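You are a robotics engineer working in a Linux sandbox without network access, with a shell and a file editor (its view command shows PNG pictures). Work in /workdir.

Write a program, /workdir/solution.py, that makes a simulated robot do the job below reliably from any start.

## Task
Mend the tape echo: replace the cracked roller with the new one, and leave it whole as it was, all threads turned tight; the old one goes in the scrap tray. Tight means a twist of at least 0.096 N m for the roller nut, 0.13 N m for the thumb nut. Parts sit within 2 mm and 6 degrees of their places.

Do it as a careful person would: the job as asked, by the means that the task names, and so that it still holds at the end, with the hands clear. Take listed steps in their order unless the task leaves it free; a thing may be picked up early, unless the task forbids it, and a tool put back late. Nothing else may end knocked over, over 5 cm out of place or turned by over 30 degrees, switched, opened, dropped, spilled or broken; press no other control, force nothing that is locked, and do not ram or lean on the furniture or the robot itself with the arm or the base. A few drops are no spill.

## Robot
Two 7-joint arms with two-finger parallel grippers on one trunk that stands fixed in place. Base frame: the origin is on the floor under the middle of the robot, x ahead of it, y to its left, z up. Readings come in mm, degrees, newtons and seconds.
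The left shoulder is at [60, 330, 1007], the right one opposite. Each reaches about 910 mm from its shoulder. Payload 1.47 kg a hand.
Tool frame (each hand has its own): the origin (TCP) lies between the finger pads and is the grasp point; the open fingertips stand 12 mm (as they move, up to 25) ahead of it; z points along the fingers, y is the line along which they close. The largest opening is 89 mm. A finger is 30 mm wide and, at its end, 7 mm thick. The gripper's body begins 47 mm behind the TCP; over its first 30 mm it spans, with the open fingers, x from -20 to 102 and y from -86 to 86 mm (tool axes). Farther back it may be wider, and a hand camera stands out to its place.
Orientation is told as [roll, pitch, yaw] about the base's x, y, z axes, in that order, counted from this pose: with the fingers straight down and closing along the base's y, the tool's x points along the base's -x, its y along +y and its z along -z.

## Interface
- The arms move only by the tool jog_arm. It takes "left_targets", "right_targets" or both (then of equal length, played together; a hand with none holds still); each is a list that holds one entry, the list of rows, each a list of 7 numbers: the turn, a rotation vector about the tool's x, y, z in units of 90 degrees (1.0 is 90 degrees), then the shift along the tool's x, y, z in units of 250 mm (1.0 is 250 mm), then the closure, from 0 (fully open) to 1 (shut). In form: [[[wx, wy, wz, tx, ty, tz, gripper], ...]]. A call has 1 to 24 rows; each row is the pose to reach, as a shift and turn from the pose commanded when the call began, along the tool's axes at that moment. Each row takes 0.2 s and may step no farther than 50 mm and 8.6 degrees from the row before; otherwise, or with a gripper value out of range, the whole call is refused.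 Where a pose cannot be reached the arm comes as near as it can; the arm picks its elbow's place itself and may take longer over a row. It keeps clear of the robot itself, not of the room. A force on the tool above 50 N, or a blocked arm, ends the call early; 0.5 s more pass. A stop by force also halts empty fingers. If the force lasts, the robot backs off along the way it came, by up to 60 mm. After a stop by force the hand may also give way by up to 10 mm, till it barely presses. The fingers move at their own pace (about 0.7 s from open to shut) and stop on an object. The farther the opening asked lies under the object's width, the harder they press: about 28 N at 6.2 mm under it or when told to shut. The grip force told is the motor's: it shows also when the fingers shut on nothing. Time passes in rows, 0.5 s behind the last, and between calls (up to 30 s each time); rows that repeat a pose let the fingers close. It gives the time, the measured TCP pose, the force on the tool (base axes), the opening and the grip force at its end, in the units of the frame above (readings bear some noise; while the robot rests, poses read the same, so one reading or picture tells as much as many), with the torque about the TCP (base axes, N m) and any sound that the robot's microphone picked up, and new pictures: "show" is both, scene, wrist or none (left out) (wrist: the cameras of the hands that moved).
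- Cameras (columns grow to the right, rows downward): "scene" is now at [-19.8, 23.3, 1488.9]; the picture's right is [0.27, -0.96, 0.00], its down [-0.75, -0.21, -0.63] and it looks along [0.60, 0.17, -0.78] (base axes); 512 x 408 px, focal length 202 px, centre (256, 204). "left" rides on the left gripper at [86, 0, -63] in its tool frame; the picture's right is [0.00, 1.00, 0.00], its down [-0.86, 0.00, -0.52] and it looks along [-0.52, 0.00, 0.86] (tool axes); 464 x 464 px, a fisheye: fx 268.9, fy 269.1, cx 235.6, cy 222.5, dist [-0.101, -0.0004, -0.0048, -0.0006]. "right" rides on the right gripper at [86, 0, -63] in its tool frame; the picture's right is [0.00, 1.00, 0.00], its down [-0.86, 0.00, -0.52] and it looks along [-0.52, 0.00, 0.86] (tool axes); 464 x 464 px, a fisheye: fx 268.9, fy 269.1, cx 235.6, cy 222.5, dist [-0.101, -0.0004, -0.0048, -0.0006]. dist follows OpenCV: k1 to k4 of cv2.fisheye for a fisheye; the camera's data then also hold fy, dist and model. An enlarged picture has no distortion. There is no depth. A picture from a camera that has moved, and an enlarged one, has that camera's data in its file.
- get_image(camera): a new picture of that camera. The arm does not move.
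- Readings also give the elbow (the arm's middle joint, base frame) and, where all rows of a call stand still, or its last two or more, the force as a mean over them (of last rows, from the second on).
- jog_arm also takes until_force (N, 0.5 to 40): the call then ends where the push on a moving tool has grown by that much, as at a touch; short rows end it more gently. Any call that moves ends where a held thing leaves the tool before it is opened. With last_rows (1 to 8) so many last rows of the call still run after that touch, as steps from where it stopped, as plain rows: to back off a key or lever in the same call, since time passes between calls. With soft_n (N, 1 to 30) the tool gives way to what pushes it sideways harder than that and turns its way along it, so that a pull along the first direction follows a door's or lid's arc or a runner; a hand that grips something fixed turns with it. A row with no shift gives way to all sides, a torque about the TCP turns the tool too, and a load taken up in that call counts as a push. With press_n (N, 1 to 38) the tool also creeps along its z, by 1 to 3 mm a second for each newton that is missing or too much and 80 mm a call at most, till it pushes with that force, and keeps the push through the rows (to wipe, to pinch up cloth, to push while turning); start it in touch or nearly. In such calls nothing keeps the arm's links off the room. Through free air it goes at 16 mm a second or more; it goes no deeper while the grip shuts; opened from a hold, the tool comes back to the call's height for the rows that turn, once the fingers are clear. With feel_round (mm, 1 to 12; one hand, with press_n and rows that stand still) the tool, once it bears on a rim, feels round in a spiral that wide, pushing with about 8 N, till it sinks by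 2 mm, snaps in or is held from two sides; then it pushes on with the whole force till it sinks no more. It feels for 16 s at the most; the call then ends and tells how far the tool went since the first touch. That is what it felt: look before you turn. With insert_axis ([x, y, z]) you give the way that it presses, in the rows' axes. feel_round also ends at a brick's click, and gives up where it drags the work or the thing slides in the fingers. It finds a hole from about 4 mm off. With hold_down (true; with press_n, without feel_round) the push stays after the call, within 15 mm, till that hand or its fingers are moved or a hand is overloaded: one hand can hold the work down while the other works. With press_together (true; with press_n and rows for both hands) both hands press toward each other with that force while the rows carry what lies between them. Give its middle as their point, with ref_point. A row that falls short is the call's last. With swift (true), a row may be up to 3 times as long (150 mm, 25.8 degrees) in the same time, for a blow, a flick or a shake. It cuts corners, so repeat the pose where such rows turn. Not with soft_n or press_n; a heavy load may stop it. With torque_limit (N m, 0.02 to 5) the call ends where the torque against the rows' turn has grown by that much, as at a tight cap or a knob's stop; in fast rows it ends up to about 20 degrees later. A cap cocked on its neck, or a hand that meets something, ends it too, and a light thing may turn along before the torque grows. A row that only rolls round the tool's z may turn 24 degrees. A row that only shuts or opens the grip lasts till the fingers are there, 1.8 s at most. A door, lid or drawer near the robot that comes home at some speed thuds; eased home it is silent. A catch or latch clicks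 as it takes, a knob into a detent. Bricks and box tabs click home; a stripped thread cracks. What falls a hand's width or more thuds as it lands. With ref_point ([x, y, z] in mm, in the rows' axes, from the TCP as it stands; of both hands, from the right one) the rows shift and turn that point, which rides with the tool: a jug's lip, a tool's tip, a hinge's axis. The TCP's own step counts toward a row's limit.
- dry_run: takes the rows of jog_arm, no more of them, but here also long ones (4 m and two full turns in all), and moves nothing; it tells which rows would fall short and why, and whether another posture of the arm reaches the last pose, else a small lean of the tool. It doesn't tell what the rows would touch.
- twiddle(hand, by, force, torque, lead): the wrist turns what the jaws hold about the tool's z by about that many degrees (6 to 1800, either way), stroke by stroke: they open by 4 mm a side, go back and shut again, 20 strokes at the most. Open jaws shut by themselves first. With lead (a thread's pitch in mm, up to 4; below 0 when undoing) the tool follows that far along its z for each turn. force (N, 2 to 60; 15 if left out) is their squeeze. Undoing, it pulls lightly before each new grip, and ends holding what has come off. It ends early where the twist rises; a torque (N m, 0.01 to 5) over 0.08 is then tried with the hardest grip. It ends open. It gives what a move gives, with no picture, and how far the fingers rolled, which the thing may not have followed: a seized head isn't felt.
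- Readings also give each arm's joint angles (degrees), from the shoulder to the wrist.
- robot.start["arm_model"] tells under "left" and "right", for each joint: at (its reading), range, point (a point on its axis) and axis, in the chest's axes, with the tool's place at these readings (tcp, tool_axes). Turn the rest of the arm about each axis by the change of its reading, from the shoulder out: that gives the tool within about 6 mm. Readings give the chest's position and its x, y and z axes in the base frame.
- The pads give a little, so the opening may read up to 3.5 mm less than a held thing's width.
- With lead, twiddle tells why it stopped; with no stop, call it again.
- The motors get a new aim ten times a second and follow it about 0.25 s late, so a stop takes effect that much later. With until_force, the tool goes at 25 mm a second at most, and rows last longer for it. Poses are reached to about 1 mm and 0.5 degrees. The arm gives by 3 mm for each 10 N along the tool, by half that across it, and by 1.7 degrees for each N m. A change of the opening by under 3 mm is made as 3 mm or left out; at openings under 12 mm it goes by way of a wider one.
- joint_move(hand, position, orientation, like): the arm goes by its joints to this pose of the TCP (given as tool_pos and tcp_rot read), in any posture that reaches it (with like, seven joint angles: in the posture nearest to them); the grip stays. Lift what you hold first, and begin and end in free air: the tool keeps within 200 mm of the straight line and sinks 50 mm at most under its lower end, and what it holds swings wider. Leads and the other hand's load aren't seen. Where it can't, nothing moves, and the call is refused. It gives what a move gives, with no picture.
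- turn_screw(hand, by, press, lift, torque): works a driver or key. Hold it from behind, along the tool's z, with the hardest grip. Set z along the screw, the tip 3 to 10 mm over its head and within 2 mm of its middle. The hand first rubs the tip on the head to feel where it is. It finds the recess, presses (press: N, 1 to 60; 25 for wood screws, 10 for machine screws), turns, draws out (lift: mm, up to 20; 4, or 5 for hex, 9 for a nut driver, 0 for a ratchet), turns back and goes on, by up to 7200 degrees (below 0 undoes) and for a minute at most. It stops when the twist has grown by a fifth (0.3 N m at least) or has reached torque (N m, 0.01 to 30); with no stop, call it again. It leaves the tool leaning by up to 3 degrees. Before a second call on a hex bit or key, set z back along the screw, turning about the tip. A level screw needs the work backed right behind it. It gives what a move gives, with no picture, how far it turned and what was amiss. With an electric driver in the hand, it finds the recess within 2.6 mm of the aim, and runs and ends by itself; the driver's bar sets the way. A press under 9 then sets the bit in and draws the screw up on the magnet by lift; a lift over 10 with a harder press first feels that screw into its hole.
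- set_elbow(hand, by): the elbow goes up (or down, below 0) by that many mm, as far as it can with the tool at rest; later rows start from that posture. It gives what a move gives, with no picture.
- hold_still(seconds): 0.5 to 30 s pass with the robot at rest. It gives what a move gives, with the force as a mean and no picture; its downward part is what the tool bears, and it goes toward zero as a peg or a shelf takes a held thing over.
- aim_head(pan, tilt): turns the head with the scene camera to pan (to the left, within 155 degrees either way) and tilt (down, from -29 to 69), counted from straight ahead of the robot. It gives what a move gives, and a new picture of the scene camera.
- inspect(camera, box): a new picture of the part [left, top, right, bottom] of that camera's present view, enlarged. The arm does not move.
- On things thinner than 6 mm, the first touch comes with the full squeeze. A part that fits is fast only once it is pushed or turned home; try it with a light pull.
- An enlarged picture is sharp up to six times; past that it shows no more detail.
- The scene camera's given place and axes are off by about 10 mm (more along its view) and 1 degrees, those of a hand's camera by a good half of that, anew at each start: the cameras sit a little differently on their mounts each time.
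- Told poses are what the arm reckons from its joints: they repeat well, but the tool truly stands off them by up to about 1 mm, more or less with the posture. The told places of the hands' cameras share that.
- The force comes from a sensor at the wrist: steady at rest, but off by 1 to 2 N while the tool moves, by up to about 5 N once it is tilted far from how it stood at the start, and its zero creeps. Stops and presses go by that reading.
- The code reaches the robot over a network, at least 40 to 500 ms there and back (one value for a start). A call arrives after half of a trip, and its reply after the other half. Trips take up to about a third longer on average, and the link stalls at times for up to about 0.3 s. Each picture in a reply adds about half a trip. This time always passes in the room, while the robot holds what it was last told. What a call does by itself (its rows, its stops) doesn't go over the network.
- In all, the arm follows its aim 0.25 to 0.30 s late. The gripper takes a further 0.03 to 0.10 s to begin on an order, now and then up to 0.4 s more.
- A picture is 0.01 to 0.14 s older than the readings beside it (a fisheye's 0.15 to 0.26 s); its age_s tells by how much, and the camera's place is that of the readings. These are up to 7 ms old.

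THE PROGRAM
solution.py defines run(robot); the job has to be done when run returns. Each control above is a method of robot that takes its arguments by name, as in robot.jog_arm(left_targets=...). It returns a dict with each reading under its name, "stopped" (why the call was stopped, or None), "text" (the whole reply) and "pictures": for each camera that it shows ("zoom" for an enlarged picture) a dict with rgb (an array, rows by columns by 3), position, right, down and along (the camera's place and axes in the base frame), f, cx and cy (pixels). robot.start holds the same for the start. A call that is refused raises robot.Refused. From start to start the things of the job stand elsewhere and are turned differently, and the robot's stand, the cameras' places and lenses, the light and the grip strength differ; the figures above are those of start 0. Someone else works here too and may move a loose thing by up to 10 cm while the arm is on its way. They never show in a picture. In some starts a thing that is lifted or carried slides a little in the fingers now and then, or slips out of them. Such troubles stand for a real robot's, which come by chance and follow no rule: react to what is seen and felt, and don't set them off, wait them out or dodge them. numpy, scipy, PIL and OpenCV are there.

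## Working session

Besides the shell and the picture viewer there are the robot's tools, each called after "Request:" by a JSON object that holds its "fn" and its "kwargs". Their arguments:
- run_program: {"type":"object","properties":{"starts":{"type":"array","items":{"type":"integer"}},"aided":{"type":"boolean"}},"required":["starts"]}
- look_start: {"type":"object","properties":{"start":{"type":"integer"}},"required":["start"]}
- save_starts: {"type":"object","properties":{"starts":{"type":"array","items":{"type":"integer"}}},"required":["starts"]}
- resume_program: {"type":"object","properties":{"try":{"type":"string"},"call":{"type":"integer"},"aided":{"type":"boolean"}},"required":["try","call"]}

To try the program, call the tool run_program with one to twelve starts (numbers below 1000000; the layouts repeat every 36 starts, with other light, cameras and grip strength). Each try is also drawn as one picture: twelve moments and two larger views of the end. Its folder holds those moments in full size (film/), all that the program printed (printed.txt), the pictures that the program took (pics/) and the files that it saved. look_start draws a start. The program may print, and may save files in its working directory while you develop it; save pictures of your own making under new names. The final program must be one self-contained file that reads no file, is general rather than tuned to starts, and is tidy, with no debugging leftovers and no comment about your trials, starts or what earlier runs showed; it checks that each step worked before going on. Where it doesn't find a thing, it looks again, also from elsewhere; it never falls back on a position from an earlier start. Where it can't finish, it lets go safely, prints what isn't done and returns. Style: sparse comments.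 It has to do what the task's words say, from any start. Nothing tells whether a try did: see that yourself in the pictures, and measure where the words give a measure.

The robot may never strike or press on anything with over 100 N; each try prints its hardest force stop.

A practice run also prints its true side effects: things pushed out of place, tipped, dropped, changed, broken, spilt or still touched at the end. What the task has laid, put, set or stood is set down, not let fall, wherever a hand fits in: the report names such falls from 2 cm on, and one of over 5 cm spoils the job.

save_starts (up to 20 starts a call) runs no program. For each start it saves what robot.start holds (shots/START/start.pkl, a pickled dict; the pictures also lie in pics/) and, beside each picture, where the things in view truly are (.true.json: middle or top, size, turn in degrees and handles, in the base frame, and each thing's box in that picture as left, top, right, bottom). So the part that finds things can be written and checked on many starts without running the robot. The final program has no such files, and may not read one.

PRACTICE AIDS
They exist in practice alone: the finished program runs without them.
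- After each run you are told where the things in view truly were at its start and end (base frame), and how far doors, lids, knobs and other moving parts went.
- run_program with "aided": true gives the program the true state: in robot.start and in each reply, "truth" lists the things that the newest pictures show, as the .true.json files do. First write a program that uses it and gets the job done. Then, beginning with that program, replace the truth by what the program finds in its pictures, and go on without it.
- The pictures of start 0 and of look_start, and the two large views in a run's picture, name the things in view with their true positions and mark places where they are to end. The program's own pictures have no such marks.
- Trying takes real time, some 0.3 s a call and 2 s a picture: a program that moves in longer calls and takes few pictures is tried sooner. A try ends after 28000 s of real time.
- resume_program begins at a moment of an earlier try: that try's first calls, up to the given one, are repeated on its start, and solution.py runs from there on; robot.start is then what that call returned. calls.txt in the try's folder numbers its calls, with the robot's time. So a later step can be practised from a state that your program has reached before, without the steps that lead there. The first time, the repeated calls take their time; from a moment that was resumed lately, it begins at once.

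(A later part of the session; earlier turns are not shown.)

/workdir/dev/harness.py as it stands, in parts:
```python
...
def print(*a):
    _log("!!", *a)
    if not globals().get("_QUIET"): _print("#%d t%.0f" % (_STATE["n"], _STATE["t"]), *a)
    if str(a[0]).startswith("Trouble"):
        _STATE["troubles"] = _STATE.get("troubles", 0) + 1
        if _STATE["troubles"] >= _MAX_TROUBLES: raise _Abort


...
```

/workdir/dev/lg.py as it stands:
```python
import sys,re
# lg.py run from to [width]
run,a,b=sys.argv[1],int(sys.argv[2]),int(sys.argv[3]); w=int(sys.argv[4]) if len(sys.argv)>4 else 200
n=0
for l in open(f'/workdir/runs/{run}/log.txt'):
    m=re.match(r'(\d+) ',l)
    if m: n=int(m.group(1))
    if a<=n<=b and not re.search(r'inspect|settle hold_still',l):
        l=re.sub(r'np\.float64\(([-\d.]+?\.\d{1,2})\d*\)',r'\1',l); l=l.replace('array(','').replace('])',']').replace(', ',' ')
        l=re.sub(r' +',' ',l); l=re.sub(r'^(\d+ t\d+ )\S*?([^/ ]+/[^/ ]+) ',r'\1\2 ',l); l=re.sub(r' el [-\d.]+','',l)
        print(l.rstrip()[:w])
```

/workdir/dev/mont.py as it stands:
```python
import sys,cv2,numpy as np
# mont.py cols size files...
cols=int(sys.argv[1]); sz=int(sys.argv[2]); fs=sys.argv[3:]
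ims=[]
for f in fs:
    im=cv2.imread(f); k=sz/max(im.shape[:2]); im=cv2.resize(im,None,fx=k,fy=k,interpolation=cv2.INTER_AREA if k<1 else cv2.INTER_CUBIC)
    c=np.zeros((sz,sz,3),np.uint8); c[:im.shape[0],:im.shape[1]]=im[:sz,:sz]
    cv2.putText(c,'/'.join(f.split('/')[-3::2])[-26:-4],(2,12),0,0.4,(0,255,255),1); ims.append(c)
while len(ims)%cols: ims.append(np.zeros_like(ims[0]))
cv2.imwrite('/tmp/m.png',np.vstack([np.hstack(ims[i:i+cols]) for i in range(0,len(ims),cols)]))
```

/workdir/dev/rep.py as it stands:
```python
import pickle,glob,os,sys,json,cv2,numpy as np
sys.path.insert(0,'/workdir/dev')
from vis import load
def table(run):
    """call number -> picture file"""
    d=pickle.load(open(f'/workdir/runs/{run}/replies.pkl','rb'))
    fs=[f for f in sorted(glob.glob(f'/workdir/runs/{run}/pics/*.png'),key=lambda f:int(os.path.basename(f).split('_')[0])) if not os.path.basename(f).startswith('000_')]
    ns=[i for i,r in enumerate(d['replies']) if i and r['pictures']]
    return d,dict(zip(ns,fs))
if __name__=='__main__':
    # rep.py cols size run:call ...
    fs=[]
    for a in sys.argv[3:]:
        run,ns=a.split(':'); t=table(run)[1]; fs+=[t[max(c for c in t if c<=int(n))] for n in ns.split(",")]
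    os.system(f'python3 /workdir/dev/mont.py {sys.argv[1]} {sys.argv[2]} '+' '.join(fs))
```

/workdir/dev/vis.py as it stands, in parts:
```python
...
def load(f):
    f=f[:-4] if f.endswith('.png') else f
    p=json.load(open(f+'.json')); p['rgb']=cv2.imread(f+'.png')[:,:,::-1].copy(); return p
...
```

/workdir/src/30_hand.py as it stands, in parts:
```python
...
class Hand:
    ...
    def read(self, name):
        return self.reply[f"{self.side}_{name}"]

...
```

Request:
{"fn": "run_program", "kwargs": {"starts": [51,52,53,54,55,75,76,77,78,79,80,81], "aided": true}}

```text
start 51: the program ran to its end; ended at 8106 s after 4276 calls; force stops 0; side effects: none; picture: runs/024_start51/film.png
truly, at the start (base frame, mm): new roller middle [780.0, -181.0, 747.0], turned -141.0 degrees; head cover middle [640.0, 80.0, 831.0], turned -90.0 degrees; thumb nut middle [640.0, 155.0, 845.0], turned -90.0 degrees; thumb nut middle [640.0, 5.0, 845.0], turned -90.0 degrees; echo scrap top [655.0, 360.0, 744.0], turned -90.0 degrees; scrap tray middle [655.0, 360.0, 752.0], turned -90.0 degrees
truly, at the end (base frame, mm): new roller middle [780.0, -181.0, 747.0], turned -141.0 degrees; head cover middle [544.0, 350.0, 747.0], turned -90.0 degrees; roller nut middle [550.0, -135.0, 745.0], turned 112.0 degrees; thumb nut middle [617.0, 244.0, 751.0], turned 90.0 degrees; thumb nut middle [630.0, -51.0, 802.0], turned 6.0 degrees; cracked roller middle [639.0, 506.0, 747.0], turned 130.0 degrees; echo scrap top [655.0, 360.0, 744.0], turned -90.0 degrees; scrap tray middle [655.0, 360.0, 752.0], turned -90.0 degrees; tape echo middle [680.0, 80.0, 793.0], turned -90.0 degrees
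GAVE UP 1770 the right thumb nut is nowhere to be seen
GAVE UP 4177 the fingers have no room beside the left thumb nut
calls 4276 sim 8105.4 real 7677

start 52: the program ran to its end; ended at 1600 s after 602 calls; force stops 0; side effects: none; picture: runs/024_start52/film.png
truly, at the start (base frame, mm): new roller middle [566.0, -172.0, 747.0], turned -101.0 degrees; head cover middle [640.0, 30.0, 831.0], turned -90.0 degrees; thumb nut middle [640.0, 105.0, 845.0], turned -90.0 degrees; thumb nut middle [640.0, -45.0, 845.0], turned -90.0 degrees; echo scrap top [655.0, 310.0, 744.0], turned -90.0 degrees; tape echo middle [679.0, 30.0, 793.0], turned -90.0 degrees
truly, at the end (base frame, mm): new roller middle [582.0, -160.0, 747.0], turned -109.0 degrees; spacer collar middle [531.0, -66.0, 744.0], turned -51.0 degrees; head cover middle [502.0, 81.0, 747.0], turned -90.0 degrees; roller nut middle [603.0, 219.0, 745.0], turned -90.0 degrees; thumb nut middle [554.0, 334.0, 746.0], turned 90.0 degrees; thumb nut middle [607.0, -154.0, 746.0], turned 104.0 degrees; cracked roller middle [559.0, 435.0, 747.0], turned 130.0 degrees; echo scrap top [655.0, 310.0, 744.0], turned -90.0 degrees; scrap tray middle [655.0, 310.0, 752.0], turned -90.0 degrees; tape echo middle [679.0, 30.0, 793.0], turned -90.0 degrees
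calls 602 sim 1600.2 real 2151

start 53: the program ran to its end; ended at 4922 s after 2311 calls; force stops 0; side effects: none; picture: runs/024_start53/film.png
truly, at the start (base frame, mm): new roller middle [655.0, -313.0, 747.0], turned 108.0 degrees; head cover middle [640.0, -70.0, 831.0], turned -90.0 degrees; thumb nut middle [640.0, 5.0, 845.0], turned -90.0 degrees; thumb nut middle [640.0, -145.0, 845.0], turned -90.0 degrees; echo scrap top [655.0, 210.0, 744.0], turned -90.0 degrees
truly, at the end (base frame, mm): 
GAVE UP 608 the head cover is nowhere to be seen
GAVE UP 2285 the spacer collar is nowhere to be seen
calls 2311 sim 4922.1 real 5431

start 54: the program ran to its end; ended at 1984 s after 926 calls; force stops 0; side effects: none; picture: runs/024_start54/film.png
truly, at the start (base frame, mm): new roller middle [683.0, -259.0, 747.0], turned -152.0 degrees; head cover middle [690.0, -20.0, 831.0], turned -90.0 degrees; thumb nut middle [690.0, 55.0, 845.0], turned -90.0 degrees; thumb nut middle [690.0, -95.0, 845.0], turned -90.0 degrees; echo scrap top [705.0, 260.0, 744.0], turned -90.0 degrees
truly, at the end (base frame, mm): new roller middle [581.0, -111.0, 747.0], turned 137.0 degrees; spacer collar middle [770.0, -275.0, 744.0], turned 61.0 degrees; head cover middle [625.0, -420.0, 747.0], turned -90.0 degrees; roller nut middle [607.0, -96.0, 750.0], turned 118.0 degrees; thumb nut middle [595.0, 190.0, 746.0], turned -29.0 degrees; thumb nut middle [634.0, -275.0, 746.0], turned -175.0 degrees; cracked roller middle [636.0, -220.0, 747.0], turned 28.0 degrees; echo scrap top [705.0, 260.0, 744.0], turned -90.0 degrees; scrap tray middle [705.0, 260.0, 752.0], turned -90.0 degrees; tape echo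 middle [730.0, -20.0, 793.0], turned -90.0 degrees
GAVE UP 739 the fingers have no room beside the roller nut
calls 926 sim 1983.6 real 2634

start 55: the program ran to its end; ended at 2282 s after 943 calls; force stops 0; side effects: none; picture: runs/024_start55/film.png
truly, at the start (base frame, mm): new roller middle [761.0, -434.0, 747.0], turned 49.0 degrees; head cover middle [640.0, -120.0, 831.0], turned -90.0 degrees; thumb nut middle [640.0, -45.0, 845.0], turned -90.0 degrees; thumb nut middle [640.0, -195.0, 845.0], turned -90.0 degrees; echo scrap top [655.0, 160.0, 744.0], turned -90.0 degrees; tape echo middle [679.0, -120.0, 793.0], turned -90.0 degrees; scrap tray middle [655.0, 160.0, 752.0], turned -90.0 degrees
truly, at the end (base frame, mm): new roller middle [692.0, -522.0, 747.0], turned 52.0 degrees; spacer collar middle [543.0, -236.0, 747.0], turned 44.0 degrees; head cover middle [536.0, -191.0, 747.0], turned -88.0 degrees; roller nut middle [551.0, -399.0, 745.0], turned 178.0 degrees; thumb nut middle [584.0, 157.0, 746.0], turned -46.0 degrees; thumb nut middle [630.0, -350.0, 746.0], turned -151.0 degrees; cracked roller middle [682.0, -429.0, 747.0], turned -99.0 degrees; echo scrap top [655.0, 160.0, 744.0], turned -90.0 degrees; scrap tray middle [655.0, 160.0, 752.0], turned -90.0 degrees; tape echo middle [679.0, -120.0, 793.0], turned -90.0 degrees
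GAVE UP 668 the head cover is nowhere to be seen
calls 943 sim 2281.9 real 3400

start 75: the program ran to its end; ended at 1825 s after 778 calls; force stops 0; side effects: none; picture: runs/024_start75/film.png
truly, at the start (base frame, mm): new roller middle [640.0, -259.0, 747.0], turned -54.0 degrees; head cover middle [640.0, -70.0, 831.0], turned -90.0 degrees; thumb nut middle [640.0, 5.0, 845.0], turned -90.0 degrees; thumb nut middle [640.0, -145.0, 845.0], turned -90.0 degrees; echo scrap top [655.0, 210.0, 744.0], turned -90.0 degrees
truly, at the end (base frame, mm): new roller middle [640.0, -259.0, 747.0], turned -54.0 degrees; spacer collar middle [640.0, -95.0, 818.0], turned -90.0 degrees; head cover middle [627.0, -151.0, 824.0], turned -86.0 degrees; roller nut middle [640.0, -95.0, 827.0], turned -90.0 degrees; thumb nut middle [563.0, 128.0, 746.0], turned 103.0 degrees; thumb nut middle [555.0, -310.0, 746.0], turned 118.0 degrees; cracked roller middle [640.0, -95.0, 807.0], turned -90.0 degrees; echo scrap top [655.0, 210.0, 744.0], turned -90.0 degrees; scrap tray middle [655.0, 210.0, 752.0], turned -90.0 degrees; tape echo middle [680.0, -70.0, 793.0], turned -90.0 degrees
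GAVE UP 603 the head cover is nowhere to be seen
calls 778 sim 1824.5 real 2887

start 76: the program ran to its end; ended at 2144 s after 863 calls; force stops 0; side effects: none; picture: runs/024_start76/film.png
truly, at the start (base frame, mm): new roller middle [648.0, -199.0, 747.0], turned -9.0 degrees; head cover middle [640.0, 30.0, 831.0], turned -90.0 degrees; thumb nut middle [640.0, 105.0, 845.0], turned -90.0 degrees; thumb nut middle [640.0, -45.0, 845.0], turned -90.0 degrees; echo scrap top [655.0, 310.0, 744.0], turned -90.0 degrees; scrap tray middle [655.0, 310.0, 752.0], turned -90.0 degrees
truly, at the end (base frame, mm): new roller middle [648.0, -199.0, 747.0], turned -9.0 degrees; spacer collar middle [627.0, -14.0, 800.0], turned 136.0 degrees; head cover middle [538.0, 102.0, 768.0], turned -95.0 degrees; roller nut middle [555.0, -204.0, 745.0], turned 142.0 degrees; thumb nut middle [544.0, 241.0, 746.0], turned -62.0 degrees; thumb nut middle [525.0, -118.0, 746.0], turned -146.0 degrees; cracked roller middle [560.0, 430.0, 747.0], turned 130.0 degrees; echo scrap top [655.0, 310.0, 744.0], turned -90.0 degrees; scrap tray middle [655.0, 310.0, 752.0], turned -90.0 degrees; tape echo middle [679.0, 30.0, 793.0], turned -90.0 degrees
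GAVE UP 611 the head cover is nowhere to be seen
GAVE UP 836 the fingers have no room beside the spacer collar
calls 863 sim 2143.5 real 3318

start 77: the program ran to its end; ended at 2365 s after 1109 calls; force stops 0; side effects: none; picture: runs/024_start77/film.png
truly, at the start (base frame, mm): new roller middle [628.0, -304.0, 747.0], turned -104.0 degrees; head cover middle [640.0, -20.0, 831.0], turned -90.0 degrees; thumb nut middle [640.0, 55.0, 845.0], turned -90.0 degrees; thumb nut middle [640.0, -95.0, 845.0], turned -90.0 degrees; echo scrap top [655.0, 260.0, 744.0], turned -90.0 degrees; scrap tray middle [655.0, 260.0, 752.0], turned -90.0 degrees
truly, at the end (base frame, mm): new roller middle [545.0, 190.0, 747.0], turned -134.0 degrees; spacer collar middle [611.0, -196.0, 748.0], turned 46.0 degrees; head cover middle [576.0, -470.0, 747.0], turned -91.0 degrees; roller nut middle [675.0, -235.0, 745.0], turned -135.0 degrees; thumb nut middle [624.0, 170.0, 746.0], turned -18.0 degrees; thumb nut middle [562.0, -237.0, 746.0], turned -153.0 degrees; cracked roller middle [643.0, -307.0, 747.0], turned 21.0 degrees; echo scrap top [655.0, 260.0, 744.0], turned -90.0 degrees; scrap tray middle [655.0, 260.0, 752.0], turned -90.0 degrees; tape echo middle [679.0, -20.0, 793.0], turned -90.0 degrees
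GAVE UP 1010 the fingers have no room beside the spacer collar
calls 1109 sim 2364.4 real 2945

start 78: the program ran to its end; ended at 2179 s after 1044 calls; force stops 0; side effects: none; picture: runs/024_start78/film.png
truly, at the start (base frame, mm): new roller middle [800.0, -291.0, 747.0], turned -176.0 degrees; head cover middle [640.0, -20.0, 831.0], turned -90.0 degrees; thumb nut middle [640.0, 55.0, 845.0], turned -90.0 degrees; thumb nut middle [640.0, -95.0, 845.0], turned -90.0 degrees; echo scrap top [655.0, 260.0, 744.0], turned -90.0 degrees; tape echo middle [679.0, -20.0, 793.0], turned -90.0 degrees
truly, at the end (base frame, mm): new roller middle [707.0, -340.0, 747.0], turned 153.0 degrees; spacer collar middle [680.0, -255.0, 744.0], turned 38.0 degrees; head cover middle [515.0, -69.0, 747.0], turned -68.0 degrees; roller nut middle [568.0, -213.0, 745.0], turned -23.0 degrees; thumb nut middle [560.0, 271.0, 746.0], turned 146.0 degrees; thumb nut middle [607.0, -193.0, 746.0], turned 106.0 degrees; cracked roller middle [600.0, -306.0, 747.0], turned -56.0 degrees; echo scrap top [655.0, 260.0, 744.0], turned -90.0 degrees; scrap tray middle [655.0, 260.0, 752.0], turned -90.0 degrees; tape echo middle [680.0, -20.0, 793.0], turned -90.0 degrees
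calls 1044 sim 2178.9 real 2824

start 79: the program ran to its end; ended at 1679 s after 695 calls; force stops 0; side effects: none; picture: runs/024_start79/film.png
truly, at the start (base frame, mm): new roller middle [530.0, -260.0, 747.0], turned 117.0 degrees; head cover middle [640.0, -70.0, 831.0], turned -90.0 degrees; thumb nut middle [640.0, 5.0, 845.0], turned -90.0 degrees; thumb nut middle [640.0, -145.0, 845.0], turned -90.0 degrees; echo scrap top [655.0, 210.0, 744.0], turned -90.0 degrees; tape echo middle [679.0, -70.0, 793.0], turned -90.0 degrees
truly, at the end (base frame, mm): 
calls 695 sim 1678.6 real 2269

start 80: the program ran to its end; ended at 2435 s after 1128 calls; force stops 0; side effects: none; picture: runs/024_start80/film.png
truly, at the start (base frame, mm): new roller middle [571.0, -97.0, 747.0], turned -32.0 degrees; head cover middle [690.0, 80.0, 831.0], turned -90.0 degrees; thumb nut middle [690.0, 155.0, 845.0], turned -90.0 degrees; thumb nut middle [690.0, 5.0, 845.0], turned -90.0 degrees; echo scrap top [705.0, 360.0, 744.0], turned -90.0 degrees; scrap tray middle [705.0, 360.0, 752.0], turned -90.0 degrees
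truly, at the end (base frame, mm): new roller middle [580.0, -75.0, 747.0], turned 97.0 degrees; head cover middle [611.0, 551.0, 747.0], turned -90.0 degrees; thumb nut middle [665.0, -150.0, 746.0], turned -106.0 degrees; cracked roller middle [596.0, -52.0, 754.0], turned -130.0 degrees; echo scrap top [705.0, 360.0, 744.0], turned -90.0 degrees; scrap tray middle [705.0, 360.0, 752.0], turned -90.0 degrees; tape echo middle [729.0, 80.0, 793.0], turned -90.0 degrees
GAVE UP 1126 the fingers have no room beside the cracked roller
calls 1128 sim 2434.7 real 3043

start 81: the program ran to its end; ended at 4553 s after 2391 calls; force stops 0; side effects: none; picture: runs/024_start81/film.png
truly, at the start (base frame, mm): new roller middle [683.0, -323.0, 747.0], turned -63.0 degrees; head cover middle [640.0, -20.0, 831.0], turned -90.0 degrees; thumb nut middle [640.0, 55.0, 845.0], turned -90.0 degrees; thumb nut middle [640.0, -95.0, 845.0], turned -90.0 degrees; echo scrap top [655.0, 260.0, 744.0], turned -90.0 degrees
truly, at the end (base frame, mm): new roller middle [683.0, -323.0, 747.0], turned -63.0 degrees; head cover middle [629.0, -104.0, 824.0], turned -92.0 degrees; roller nut middle [640.0, -45.0, 827.0], turned -90.0 degrees; thumb nut middle [544.0, 185.0, 746.0], turned 180.0 degrees; thumb nut middle [614.0, -186.0, 746.0], turned -122.0 degrees; cracked roller middle [640.0, -45.0, 807.0], turned -90.0 degrees; echo scrap top [655.0, 260.0, 744.0], turned -90.0 degrees; scrap tray middle [655.0, 260.0, 752.0], turned -90.0 degrees; tape echo middle [679.0, -20.0, 793.0], turned -90.0 degrees
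GAVE UP 785 the head cover is nowhere to be seen
calls 2391 sim 4552.9 real 5136
```

```bash
cd /workdir; cat dev/landings.py; python3 dev/landings.py 024 | cut -c1-170 | awk '{print}' | head -170
```

```text
import glob,re,sys,numpy as np
NM={'left thumb nut':'thumb nut','right thumb nut':'thumb nut'}
for f in sorted(sum((glob.glob(f'/workdir/runs/{r}_*/log.txt') for r in sys.argv[1:]),[])):
    run=f.split('/')[-2]; org=None; cur=None; n=0; state={}; drop=None
    for l in open(f):
        m=re.match(r'(\d+) ',l)
        if m: n=int(m.group(1))
        m=re.search(r'== map_table.*?array\(\[ *([-\d.]+) *, *([-\d.]+) *, *([-\d.]+)',l)
        if m: org=np.array(m.groups(),float)
        if l.startswith('DROP'): drop=re.search(r'\[.*\]',l).group(0)
        m=re.match(r'!! Trouble: the (.*) has slipped',l)
        if m: cur=(m.group(1),drop,n); drop=None
        elif cur and NM.get(cur[0],cur[0]) in l:
            m=re.search(r'true.{0,3}\(\[([-\d., ]+)\], (\d+)',l)
            if m:
                p=np.array(eval(m.group(1)))-org; tilt=int(m.group(2)); was=state.get(cur[0],0); state[cur[0]]=tilt
                kind='same' if abs(tilt-was)<8 else 'FLIP' if abs(tilt-was)>172 else 'askew'
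                print(run,cur[2],cur[0].replace(' ','_'),kind,tilt,'from',cur[1] or 'real','to',p.round()); cur=None
024_start51 151 left_thumb_nut same 0 from [ -3.  85. 126.] to [ -4.  91. 105.]
024_start51 205 right_thumb_nut FLIP 180 from [ -4. -89. 126.] to [ -10. -131.   62.]
024_start51 1784 left_thumb_nut askew 90 from [-28. 161.  78.] to [-23. 164.  11.]
024_start52 177 right_thumb_nut same 0 from [ -34. -176.   73.] to [ -35. -184.    6.]
024_start52 203 left_thumb_nut same 0 from [-86. 305.  15.] to [-86. 304.   6.]
024_start52 253 head_cover same 0 from [-12.  57. 126.] to [-135.   49.    7.]
024_start52 278 head_cover same 0 from [-133.   68.   35.] to [-135.   50.    7.]
024_start52 303 head_cover same 0 from real to [-138.   51.    7.]
024_start52 356 roller_nut same 0 from [-38.  16.  91.] to [-40.  37.  61.]
024_start52 411 roller_nut same 0 from [-38. 171.  75.] to [-37. 189.   5.]
024_start52 463 spacer_collar same 0 from [ -7. -25. 109.] to [-54. -13.  60.]
024_start52 515 spacer_collar same 0 from [-103.  -90.   34.] to [-109.  -96.    4.]
024_start52 566 new_roller FLIP 180 from [ -84. -194.   34.] to [ -58. -190.    7.]
024_start52 591 cracked_roller same 0 from [-79. 405.  34.] to [-81. 405.   7.]
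024_start53 154 left_thumb_nut same 0 from [-50. 194.  54.] to [-50. 196.   6.]
024_start53 182 right_thumb_nut same 0 from [ -50. -200.   55.] to [ -38. -192.    6.]
024_start53 210 left_thumb_nut same 0 from [-50. 196.  55.] to [-49. 196.   6.]
024_start53 261 head_cover askew 90 from [ -0.  -0. 126.] to [-21. -29.  84.]
024_start53 664 roller_nut askew 90 from [-20. -25. 117.] to [-32.  -3.  66.]
024_start53 722 roller_nut askew 180 from [ -38. -127.   84.] to [ -36. -107.   61.]
024_start54 178 right_thumb_nut same 0 from [ -45. -205.   55.] to [ -53. -220.    6.]
024_start54 203 left_thumb_nut same 0 from [-94. 210.  15.] to [-95. 211.   6.]
024_start54 256 head_cover askew 24 from [ -30. -151.  126.] to [ -45. -183.   44.]
024_start54 311 head_cover askew 34 from [ -26. -132.  126.] to [ -15. -111.   84.]
024_start54 370 head_cover askew 21 from [ -40. -208.  106.] to [ -38. -207.   40.]
024_start54 448 roller_nut same 0 from [-38. -44.  99.] to [-37. -26.  61.]
024_start54 497 roller_nut askew 90 from [-51. -90.  75.] to [-83. -75.  10.]
024_start54 779 spacer_collar FLIP 180 from [ -38. -169.   75.] to [   5. -210.    4.]
024_start54 804 spacer_collar FLIP 0 from [  10. -250.   34.] to [  80. -254.    4.]
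024_start54 857 new_roller same 0 from [-35. -47.  79.] to [-39. -38.  63.]
024_start54 913 cracked_roller FLIP 180 from [ -37. -174.   75.] to [ -54. -199.    7.]
024_start55 150 left_thumb_nut same 0 from [-12. 110. 126.] to [-12. 128.  62.]
024_start55 209 right_thumb_nut same 0 from [ -11. -107.  124.] to [ -11. -111.   62.]
024_start55 308 head_cover FLIP 180 from [ -8. -37. 126.] to [-104.  -69.    7.]
024_start55 705 roller_nut same 0 from [ -38. -103.   99.] to [ -37. -114.   61.]
024_start55 805 spacer_collar same 0 from [ -1. -25. 109.] to [ -98. -116.    7.]
024_start55 832 spacer_collar same 0 from [ -95. -116.   14.] to [ -97. -116.    7.]
024_start55 880 new_roller same 0 from [  40. -415.   35.] to [  52. -402.    7.]
024_start55 906 cracked_roller same 0 from [-37. -56.  79.] to [-38. -40.  63.]
024_start75 157 left_thumb_nut same 0 from [-96. 203.  34.] to [-99. 202.   6.]
024_start75 182 right_thumb_nut same 0 from [  0. -75. 134.] to [ -5. -90. 105.]
024_start75 237 left_thumb_nut same 0 from [-73. 197.  34.] to [-77. 198.   6.]
024_start75 288 head_cover askew 90 from [-20. -98. 126.] to [-14. -81.  84.]
024_start76 153 left_thumb_nut same 0 from [-34. 178.  73.] to [-85. 205.   6.]
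024_start76 200 left_thumb_nut same 0 from [-14. 118. 118.] to [-12. 112.  62.]
024_start76 281 head_cover askew 90 from [-15.  76. 126.] to [-102.   71.   28.]
024_start76 653 roller_nut same 0 from [-45. -85.  99.] to [-50. -86.  61.]
024_start76 679 roller_nut same 0 from real to [-38. -97.  61.]
024_start76 727 roller_nut same 0 from [ -85. -234.    7.] to [ -85. -235.    5.]
024_start76 777 spacer_collar same 0 from [-27. -25. 108.] to [-13. -45.  60.]
024_start77 153 left_thumb_nut same 0 from [-17. 127. 118.] to [-56. 198.   6.]
024_start77 181 right_thumb_nut same 0 from [ -69. -210.   46.] to [ -78. -216.    6.]
024_start77 209 left_thumb_nut same 0 from [-31. 170.  78.] to [-16. 191.   6.]
024_start77 267 head_cover same 5 from [ -0.   0. 126.] to [ 1.  1. 97.]
024_start77 310 head_cover same 0 from [ -57. -411.   34.] to [ -67. -427.    7.]
024_start77 336 head_cover askew 16 from [ -40. -214.  105.] to [ -41. -201.   48.]
024_start77 367 head_cover askew 25 from real to [ -57. -195.   41.]
024_start77 453 roller_nut same 0 from [-17. -25. 108.] to [-24. -23.  61.]
024_start77 508 roller_nut same 0 from [-38. -57.  99.] to [-39. -49.  61.]
024_start77 586 spacer_collar askew 90 from [ -38. -190.   73.] to [ -29. -175.    8.]
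024_start77 1048 new_roller same 0 from [-33.  40.  94.] to [-38.  37.  63.]
024_start77 1098 cracked_roller same 0 from [  -3. -276.   34.] to [   3. -286.    7.]
024_start78 537 left_thumb_nut same 0 from [-58. 196.  53.] to [-62. 197.   6.]
024_start78 565 right_thumb_nut same 0 from [ -31. -170.   75.] to [ -33. -173.    6.]
024_start78 635 head_cover askew 27 from [ -31. -152.  126.] to [ -33. -178.   49.]
024_start78 689 head_cover askew 19 from [  -9. -241.   76.] to [ -13. -228.   37.]
024_start78 750 head_cover askew 0 from [ -4. -19. 126.] to [-125.  -49.    7.]
024_start78 809 roller_nut same 0 from [ -38. -139.   75.] to [ -69. -161.    5.]
024_start78 834 roller_nut same 0 from [ -55. -192.   34.] to [ -72. -193.    5.]
024_start78 881 spacer_collar FLIP 180 from [ -38. -182.   75.] to [ -38. -251.    4.]
024_start78 910 spacer_collar same 180 from [ -38. -103.   99.] to [ -37. -116.   60.]
024_start78 983 new_roller same 0 from [  57. -338.   35.] to [  67. -320.    7.]
024_start78 1008 cracked_roller same 0 from [-37. -75.  94.] to [-37. -57.  63.]
024_start79 157 left_thumb_nut same 0 from [-28. 159.  75.] to [-27. 163.   6.]
024_start79 186 right_thumb_nut same 0 from [  -8. -221.   34.] to [  -4. -224.    6.]
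024_start79 215 left_thumb_nut same 0 from [-27. 164.  45.] to [-29. 164.   6.]
024_start79 268 head_cover askew 21 from [ -41. -211.  107.] to [ -47. -205.   40.]
024_start79 322 head_cover askew 0 from [ -65. -384.   34.] to [ -66. -384.    7.]
024_start79 346 head_cover same 0 from [ -46. -249.   75.] to [ -50. -270.    7.]
024_start79 394 roller_nut same 0 from [-38.  74.  99.] to [-39.  93.  61.]
024_start79 445 roller_nut same 0 from [-38. 132.  75.] to [-48. 198.   5.]
024_start79 499 spacer_collar FLIP 174 from [-25. -25. 108.] to [-56. -32.  60.]
024_start79 551 spacer_collar same 180 from [-38. -35.  91.] to [-37. -45.  60.]
024_start80 164 left_thumb_nut same 0 from [-61. 198.  35.] to [-67. 209.   6.]
024_start80 192 right_thumb_nut same 0 from [-21. -84. 126.] to [-24. -85. 105.]
024_start80 247 left_thumb_nut same 0 from real to [-95. 210.   6.]
024_start80 300 head_cover same 0 from [ -8.  39. 126.] to [-140.   27.    7.]
024_start80 332 head_cover same 0 from [-106.  278.   34.] to [-107.  262.    7.]
024_start80 358 head_cover same 6 from [-31. 156. 126.] to [-24. 143.  63.]
024_start80 430 roller_nut askew 90 from [-63. -90.  84.] to [-112.  -79.   10.]
024_start80 505 roller_nut askew 0 from [-38.  31.  75.] to [-38.  42.  61.]
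024_start80 583 spacer_collar same 0 from [-14. -25. 108.] to [-37. -23.  60.]
024_start80 614 spacer_collar same 0 from real to [-108.  -92.    4.]
024_start80 641 spacer_collar askew 90 from [-80. -92.  75.] to [-112.  -28.    8.]
024_start80 725 new_roller same 0 from [-31. -29. 108.] to [-38. -30.  63.]
024_start80 777 cracked_roller askew 90 from [-83. -88.  75.] to [ -94. -132.   14.]
024_start81 154 left_thumb_nut same 0 from [-19. 132.  91.] to [-22. 135.  62.]
024_start81 203 right_thumb_nut same 0 from [ -23. -144.   98.] to [ -26. -166.    6.]
024_start81 235 left_thumb_nut same 0 from [-11. 108. 126.] to [-13. 109.  62.]
024_start81 313 head_cover askew 20 from [ -41. -204.  106.] to [ -51. -207.   39.]
024_start81 368 head_cover askew 0 from [ -1.   0. 126.] to [ 0. -0. 91.]
024_start81 410 head_cover askew 64 from [-16. -74. 126.] to [-11. -84.  84.]
```

```bash
cd /workdir; for c in 53:261 75:288 76:281 81:410 55:308 51:205 51:1784 54:497 76:777 77:586 80:777; do s=${c%:*}; n=${c#*:}; python3 - <<EOF
import re
L=open('/workdir/runs/024_start$s/log.txt').read().split('\n')
out=[int(l.split()[0]) for l in L if re.match(r'\d+ \S*(scan|verify)\S*/snap',l) and int(l.split()[0])>$n][:3]
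print('$s',$n,out)
EOF
done; grep -n "DROP\|GAVE" runs/024_start53/log.txt | tail -4
```

```text
53 261 [269, 276, 283]
75 288 [292, 299, 306]
76 281 [285, 296, 303]
81 410 [418, 425, 432]
55 308 [316, 323, 334]
51 205 [214, 227, 231]
51 1784 [1793, 1800, 1804]
54 497 [506, 513, 517]
76 777 [786]
77 586 [591, 596, 600]
80 777 [783, 790, 794]
947:DROP roller nut [-20. -25. 117.]
1026:DROP roller nut [ -38. -127.   84.]
1127:DROP spacer collar [-38. -38.  91.]
2852:GAVE UP the spacer collar is nowhere to be seen
```

```bash
cd /workdir; python3 dev/rep.py 4 400 024_start53:269 024_start75:292 024_start76:285 024_start81:418 024_start55:316 024_start51:214,1793 024_start54:506 024_start76:786 024_start77:591 024_start80:783 024_start53:790
```

```text
(no output)
```

View /tmp/m.png

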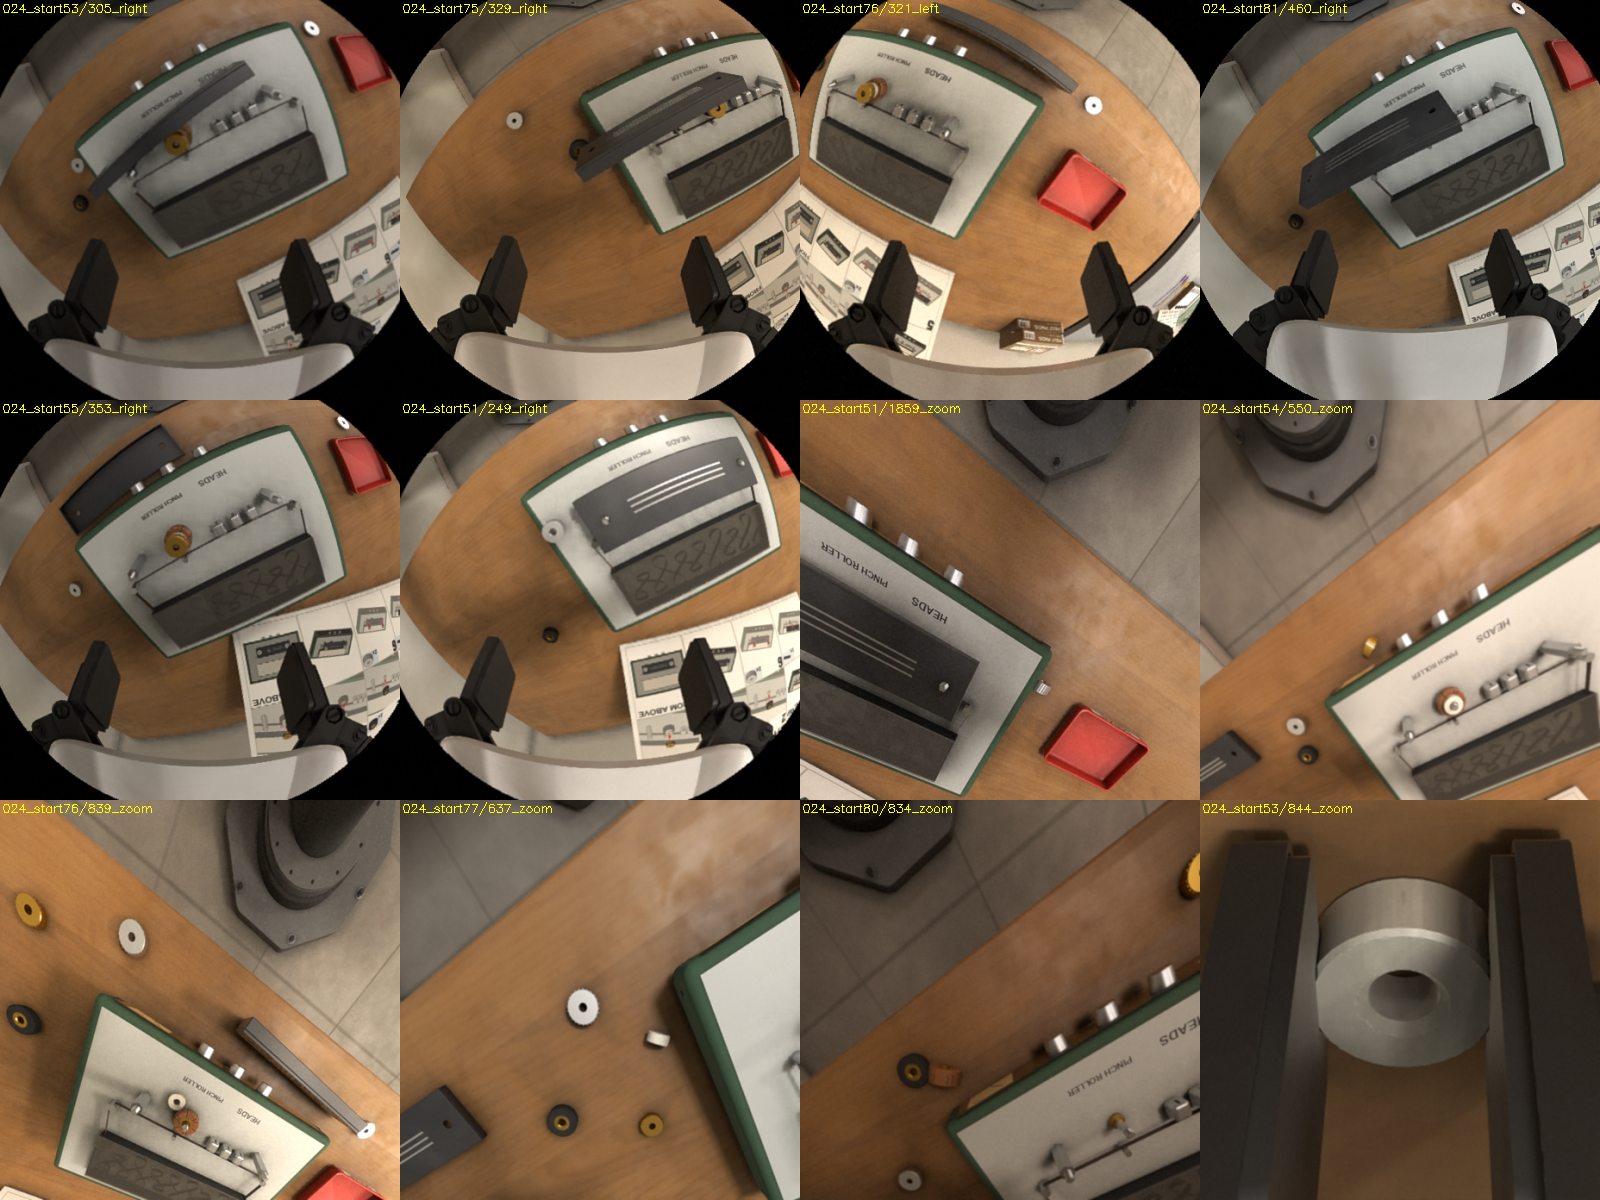

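```bash
cd /workdir; python3 dev/lg.py 024_start51 205 300 190 | grep "sight\|==\|!!" | head -24; echo ----; grep -n "DROP spacer" runs/024_start53/log.txt; sed -n 1125,1200p runs/024_start53/log.txt | grep "sight\|==\|!!\|DROP" | cut -c1-220 | head; python3 - <<'EOF'
import pickle
d=pickle.load(open('/workdir/runs/024_start53/replies.pkl','rb'))
last=None
for i,r in enumerate(d['replies']):
    if i>790 and r['pictures']:
        t=[(x['centre'],x.get('tilt')) for x in r.get('truth',[]) if x['name']=='spacer collar']
        if t and t!=last: print(i,t); last=t
EOF
```

```text
!! Trouble: the right thumb nut has slipped out of the fingers.
 sight thumb nut [629.95 -50.21 796.09] -> ([-0.27 0.22 0. ] -0.09) scores [0.76 0.2 -2.0] swell 0.30 share 0.54 | true ([630.0 -51.0 802.0] 180 6.0)
 sight thumb nut [629.68 -49.99 796.09] -> None scores [0.97 -2.0 -2.0] swell 0.01 share 0.24 | true ([630.0 -51.0 802.0] 180 6.0)
 sight thumb nut [602.55 33.43 796.09] -> None scores [0.18 0.18 0.17] swell -0.31 share 0.27 | true ([630.0 -51.0 802.0] 180 6.0)
 == askew_guesses ['right thumb nut'] [[570.37 56.47 808.09 -2.76 95.4 0. ] [564.81 29.49 752.09 2.86 96.42 0. ]] ('true' ([630.0 -51.0 802.0] 180 6.0) [0.67 0.65 0.64 0.64]
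 == verify ['right thumb nut'] None ('guess' [570.37 56.47 808.09 -2.76 95.4 0. ] 'true' ([630.0 -51.0 802.0] 180 6.0) [0.36 0.36 0.36 0.35]
 == verify ['right thumb nut'] None ('guess' [564.81 29.49 752.09 2.86 96.42 0. ] 'true' ([630.0 -51.0 802.0] 180 6.0) [0.35 0.32 0.31 0.31]
 sight thumb nut [573.86 40.89 740.09] -> None scores [0.4 0.36 0.2] swell 0.48 share 0.27 | true ([630.0 -51.0 802.0] 180 6.0)
 sight thumb nut [574.49 84.85 740.09] -> None scores [0.36 0.34 0.21] swell -0.05 share 0.25 | true ([630.0 -51.0 802.0] 180 6.0)
 sight thumb nut [573.86 34.52 740.09] -> None scores [0.39 0.38 0.28] swell -0.22 share 0.29 | true ([630.0 -51.0 802.0] 180 6.0)
 == askew_guesses ['right thumb nut'] [[564.14 92.41 808.09 2.88 74.14 0. ] [579.46 147.98 752.09 1.99 78.04 0. ]] ('true' ([630.0 -51.0 802.0] 180 6.0) [0.79 0.69 0.67 0.6]
 == verify ['right thumb nut'] None ('guess' [564.14 92.41 808.09 2.88 74.14 0. ] 'true' ([630.0 -51.0 802.0] 180 6.0) [0.32 0.32 0.31 0.31]
----
1127:DROP spacer collar [-38. -38.  91.]
   == free_spot ['spacer collar'] (array([ 639.93, -404.62,  739.64]), np.float64(40.105522769612406)) 
DROP spacer collar [-38. -38.  91.]
!! Trouble: the spacer collar has slipped out of the fingers.
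      sight spacer collar [ 563.92 -136.56  739.64] -> (array([-0.64, -0.21,  0.  ]), np.float64(-0.11)) scores [0.73, -2.0, -2.0] swell -0.01 share 0.46 | true None
      sight spacer collar [ 563.28 -136.77  739.64] -> None scores [0.1, 0.07, 0.06] swell -0.05 share 0.16 | true None
      sight spacer collar [ 572.24 -107.91  739.64] -> None scores [0.13, 0.12, 0.11] swell 0.26 share 0.17 | true None
      sight spacer collar [571.31 -63.56 739.64] -> None scores [0.14, 0.14, 0.06] swell 0.18 share 0.15 | true None
   == askew_guesses ['spacer collar'] [array([ 562.97, -137.42,  748.14,  -17.76,    7.78,    0.  ]), array([569.68, -58.75, 804.14,  -0.45,  84.39,   0.  ])] ('true', None, [0.95, 0.78, 0.75, 0.62])
   == verify ['spacer collar'] None ('guess', array([ 562.97, -137.42,  748.14,  -17.76,    7.78,    0.  ]), 'true', None, [0.37, 0.32, 0.31, 0.31])
   == verify ['spacer collar'] None ('guess', array([569.68, -58.75, 804.14,  -0.45,  84.39,   0.  ]), 'true', None, [0.44, 0.44, 0.44, 0.34])
```

```bash
cd /workdir; python3 dev/lg.py 024_start53 795 830 150 | grep -v "^ " | head -20; python3 dev/rep.py 4 400 024_start53:802,804,809,815,822,826,830,834
```

```text
795 t2212 over/go r p [627.5 -155.5 966.2] [0.0 0.0 -29.7] F [-1.0 1.8 -0.2] Mz 0.01 op 88.9 0.0 j7 -133.1
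799 t2216 approach/fingers r p [627.6 -156.0 966.2] [0.0 0.0 -29.9] F [-1.1 2.0 -0.1] Mz 0.0 op 25.5 0.1 j7 -132.9
800 t2218 over/go r p [563.2 -136.6 893.5] [0.0 0.0 -14.8] F [-1.0 1.9 -0.2] Mz 0.01 op 25.5 0.0 j7 -143.0
805 t2224 peer/fingers r p [563.4 -136.8 893.4] [0.0 0.1 -15.0] F [-0.9 2.0 -0.4] Mz 0.01 op 88.9 0.1 j7 -143.0
806 t2225 over/go r p [519.5 -112.3 906.7] [0.1 0.0 -30.0] F [-1.0 1.9 -0.6] Mz 0.0 op 88.9 0.1 j7 -123.9
809 t2228 peer/fingers r p [519.9 -112.1 907.0] [0.1 0.1 -29.8] F [-0.9 1.9 -0.3] Mz 0.0 op 88.9 0.1 j7 -124.2
810 t2231 over/go r p [588.5 -93.2 907.1] [-0.1 0.0 -120.2] F [-0.9 1.9 -0.6] Mz 0.0 op 88.9 0.0 j7 -38.3
813 t2234 peer/fingers r p [588.2 -93.6 906.8] [-0.1 -0.1 -120.0] F [-0.9 1.8 -0.4] Mz 0.01 op 88.9 0.1 j7 -38.5
814 t2238 over/go r p [606.7 -162.5 906.9] [-0.2 0.0 150.1] F [-1.2 2.0 -0.6] Mz 0.0 op 88.9 0.0 j7 39.3
817 t2240 peer/fingers r p [606.6 -162.7 906.8] [-0.1 0.0 150.2] F [-0.9 2.1 -0.3] Mz 0.0 op 88.9 0.0 j7 39.1
818 t2244 over/go r p [546.2 -184.1 906.7] [-0.1 0.0 70.0] F [-1.2 1.9 -0.3] Mz 0.01 op 88.9 0.1 j7 119.9
821 t2248 peer/fingers r p [545.8 -184.1 906.9] [-0.1 0.0 70.0] F [-1.0 1.8 -0.2] Mz 0.0 op 88.9 0.2 j7 119.9
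822 t2252 over/go r p [535.5 -106.8 906.6] [0.2 0.0 -155.8] F [-0.6 2.0 -0.1] Mz 0.0 op 88.9 0.0 j7 -2.8
823 t2256 over/go r p [526.8 -33.8 907.2] [-0.2 -0.1 -29.9] F [-0.9 1.7 -0.1] Mz 0.01 op 88.9 0.0 j7 -118.1
826 t2259 peer/fingers r p [526.6 -34.1 906.8] [-0.2 -0.1 -30.1] F [-1.1 1.8 -0.4] Mz 0.01 op 88.9 0.0 j7 -117.9
827 t2262 over/go r p [594.9 -15.6 907.4] [-0.2 0.1 -119.9] F [-0.8 2.2 -0.1] Mz 0.0 op 88.9 0.2 j7 -35.3
830 t2265 peer/fingers r p [594.6 -15.5 907.2] [-0.2 0.1 -119.7] F [-0.8 1.9 -0.5] Mz 0.0 op 88.9 0.0 j7 -35.4
```

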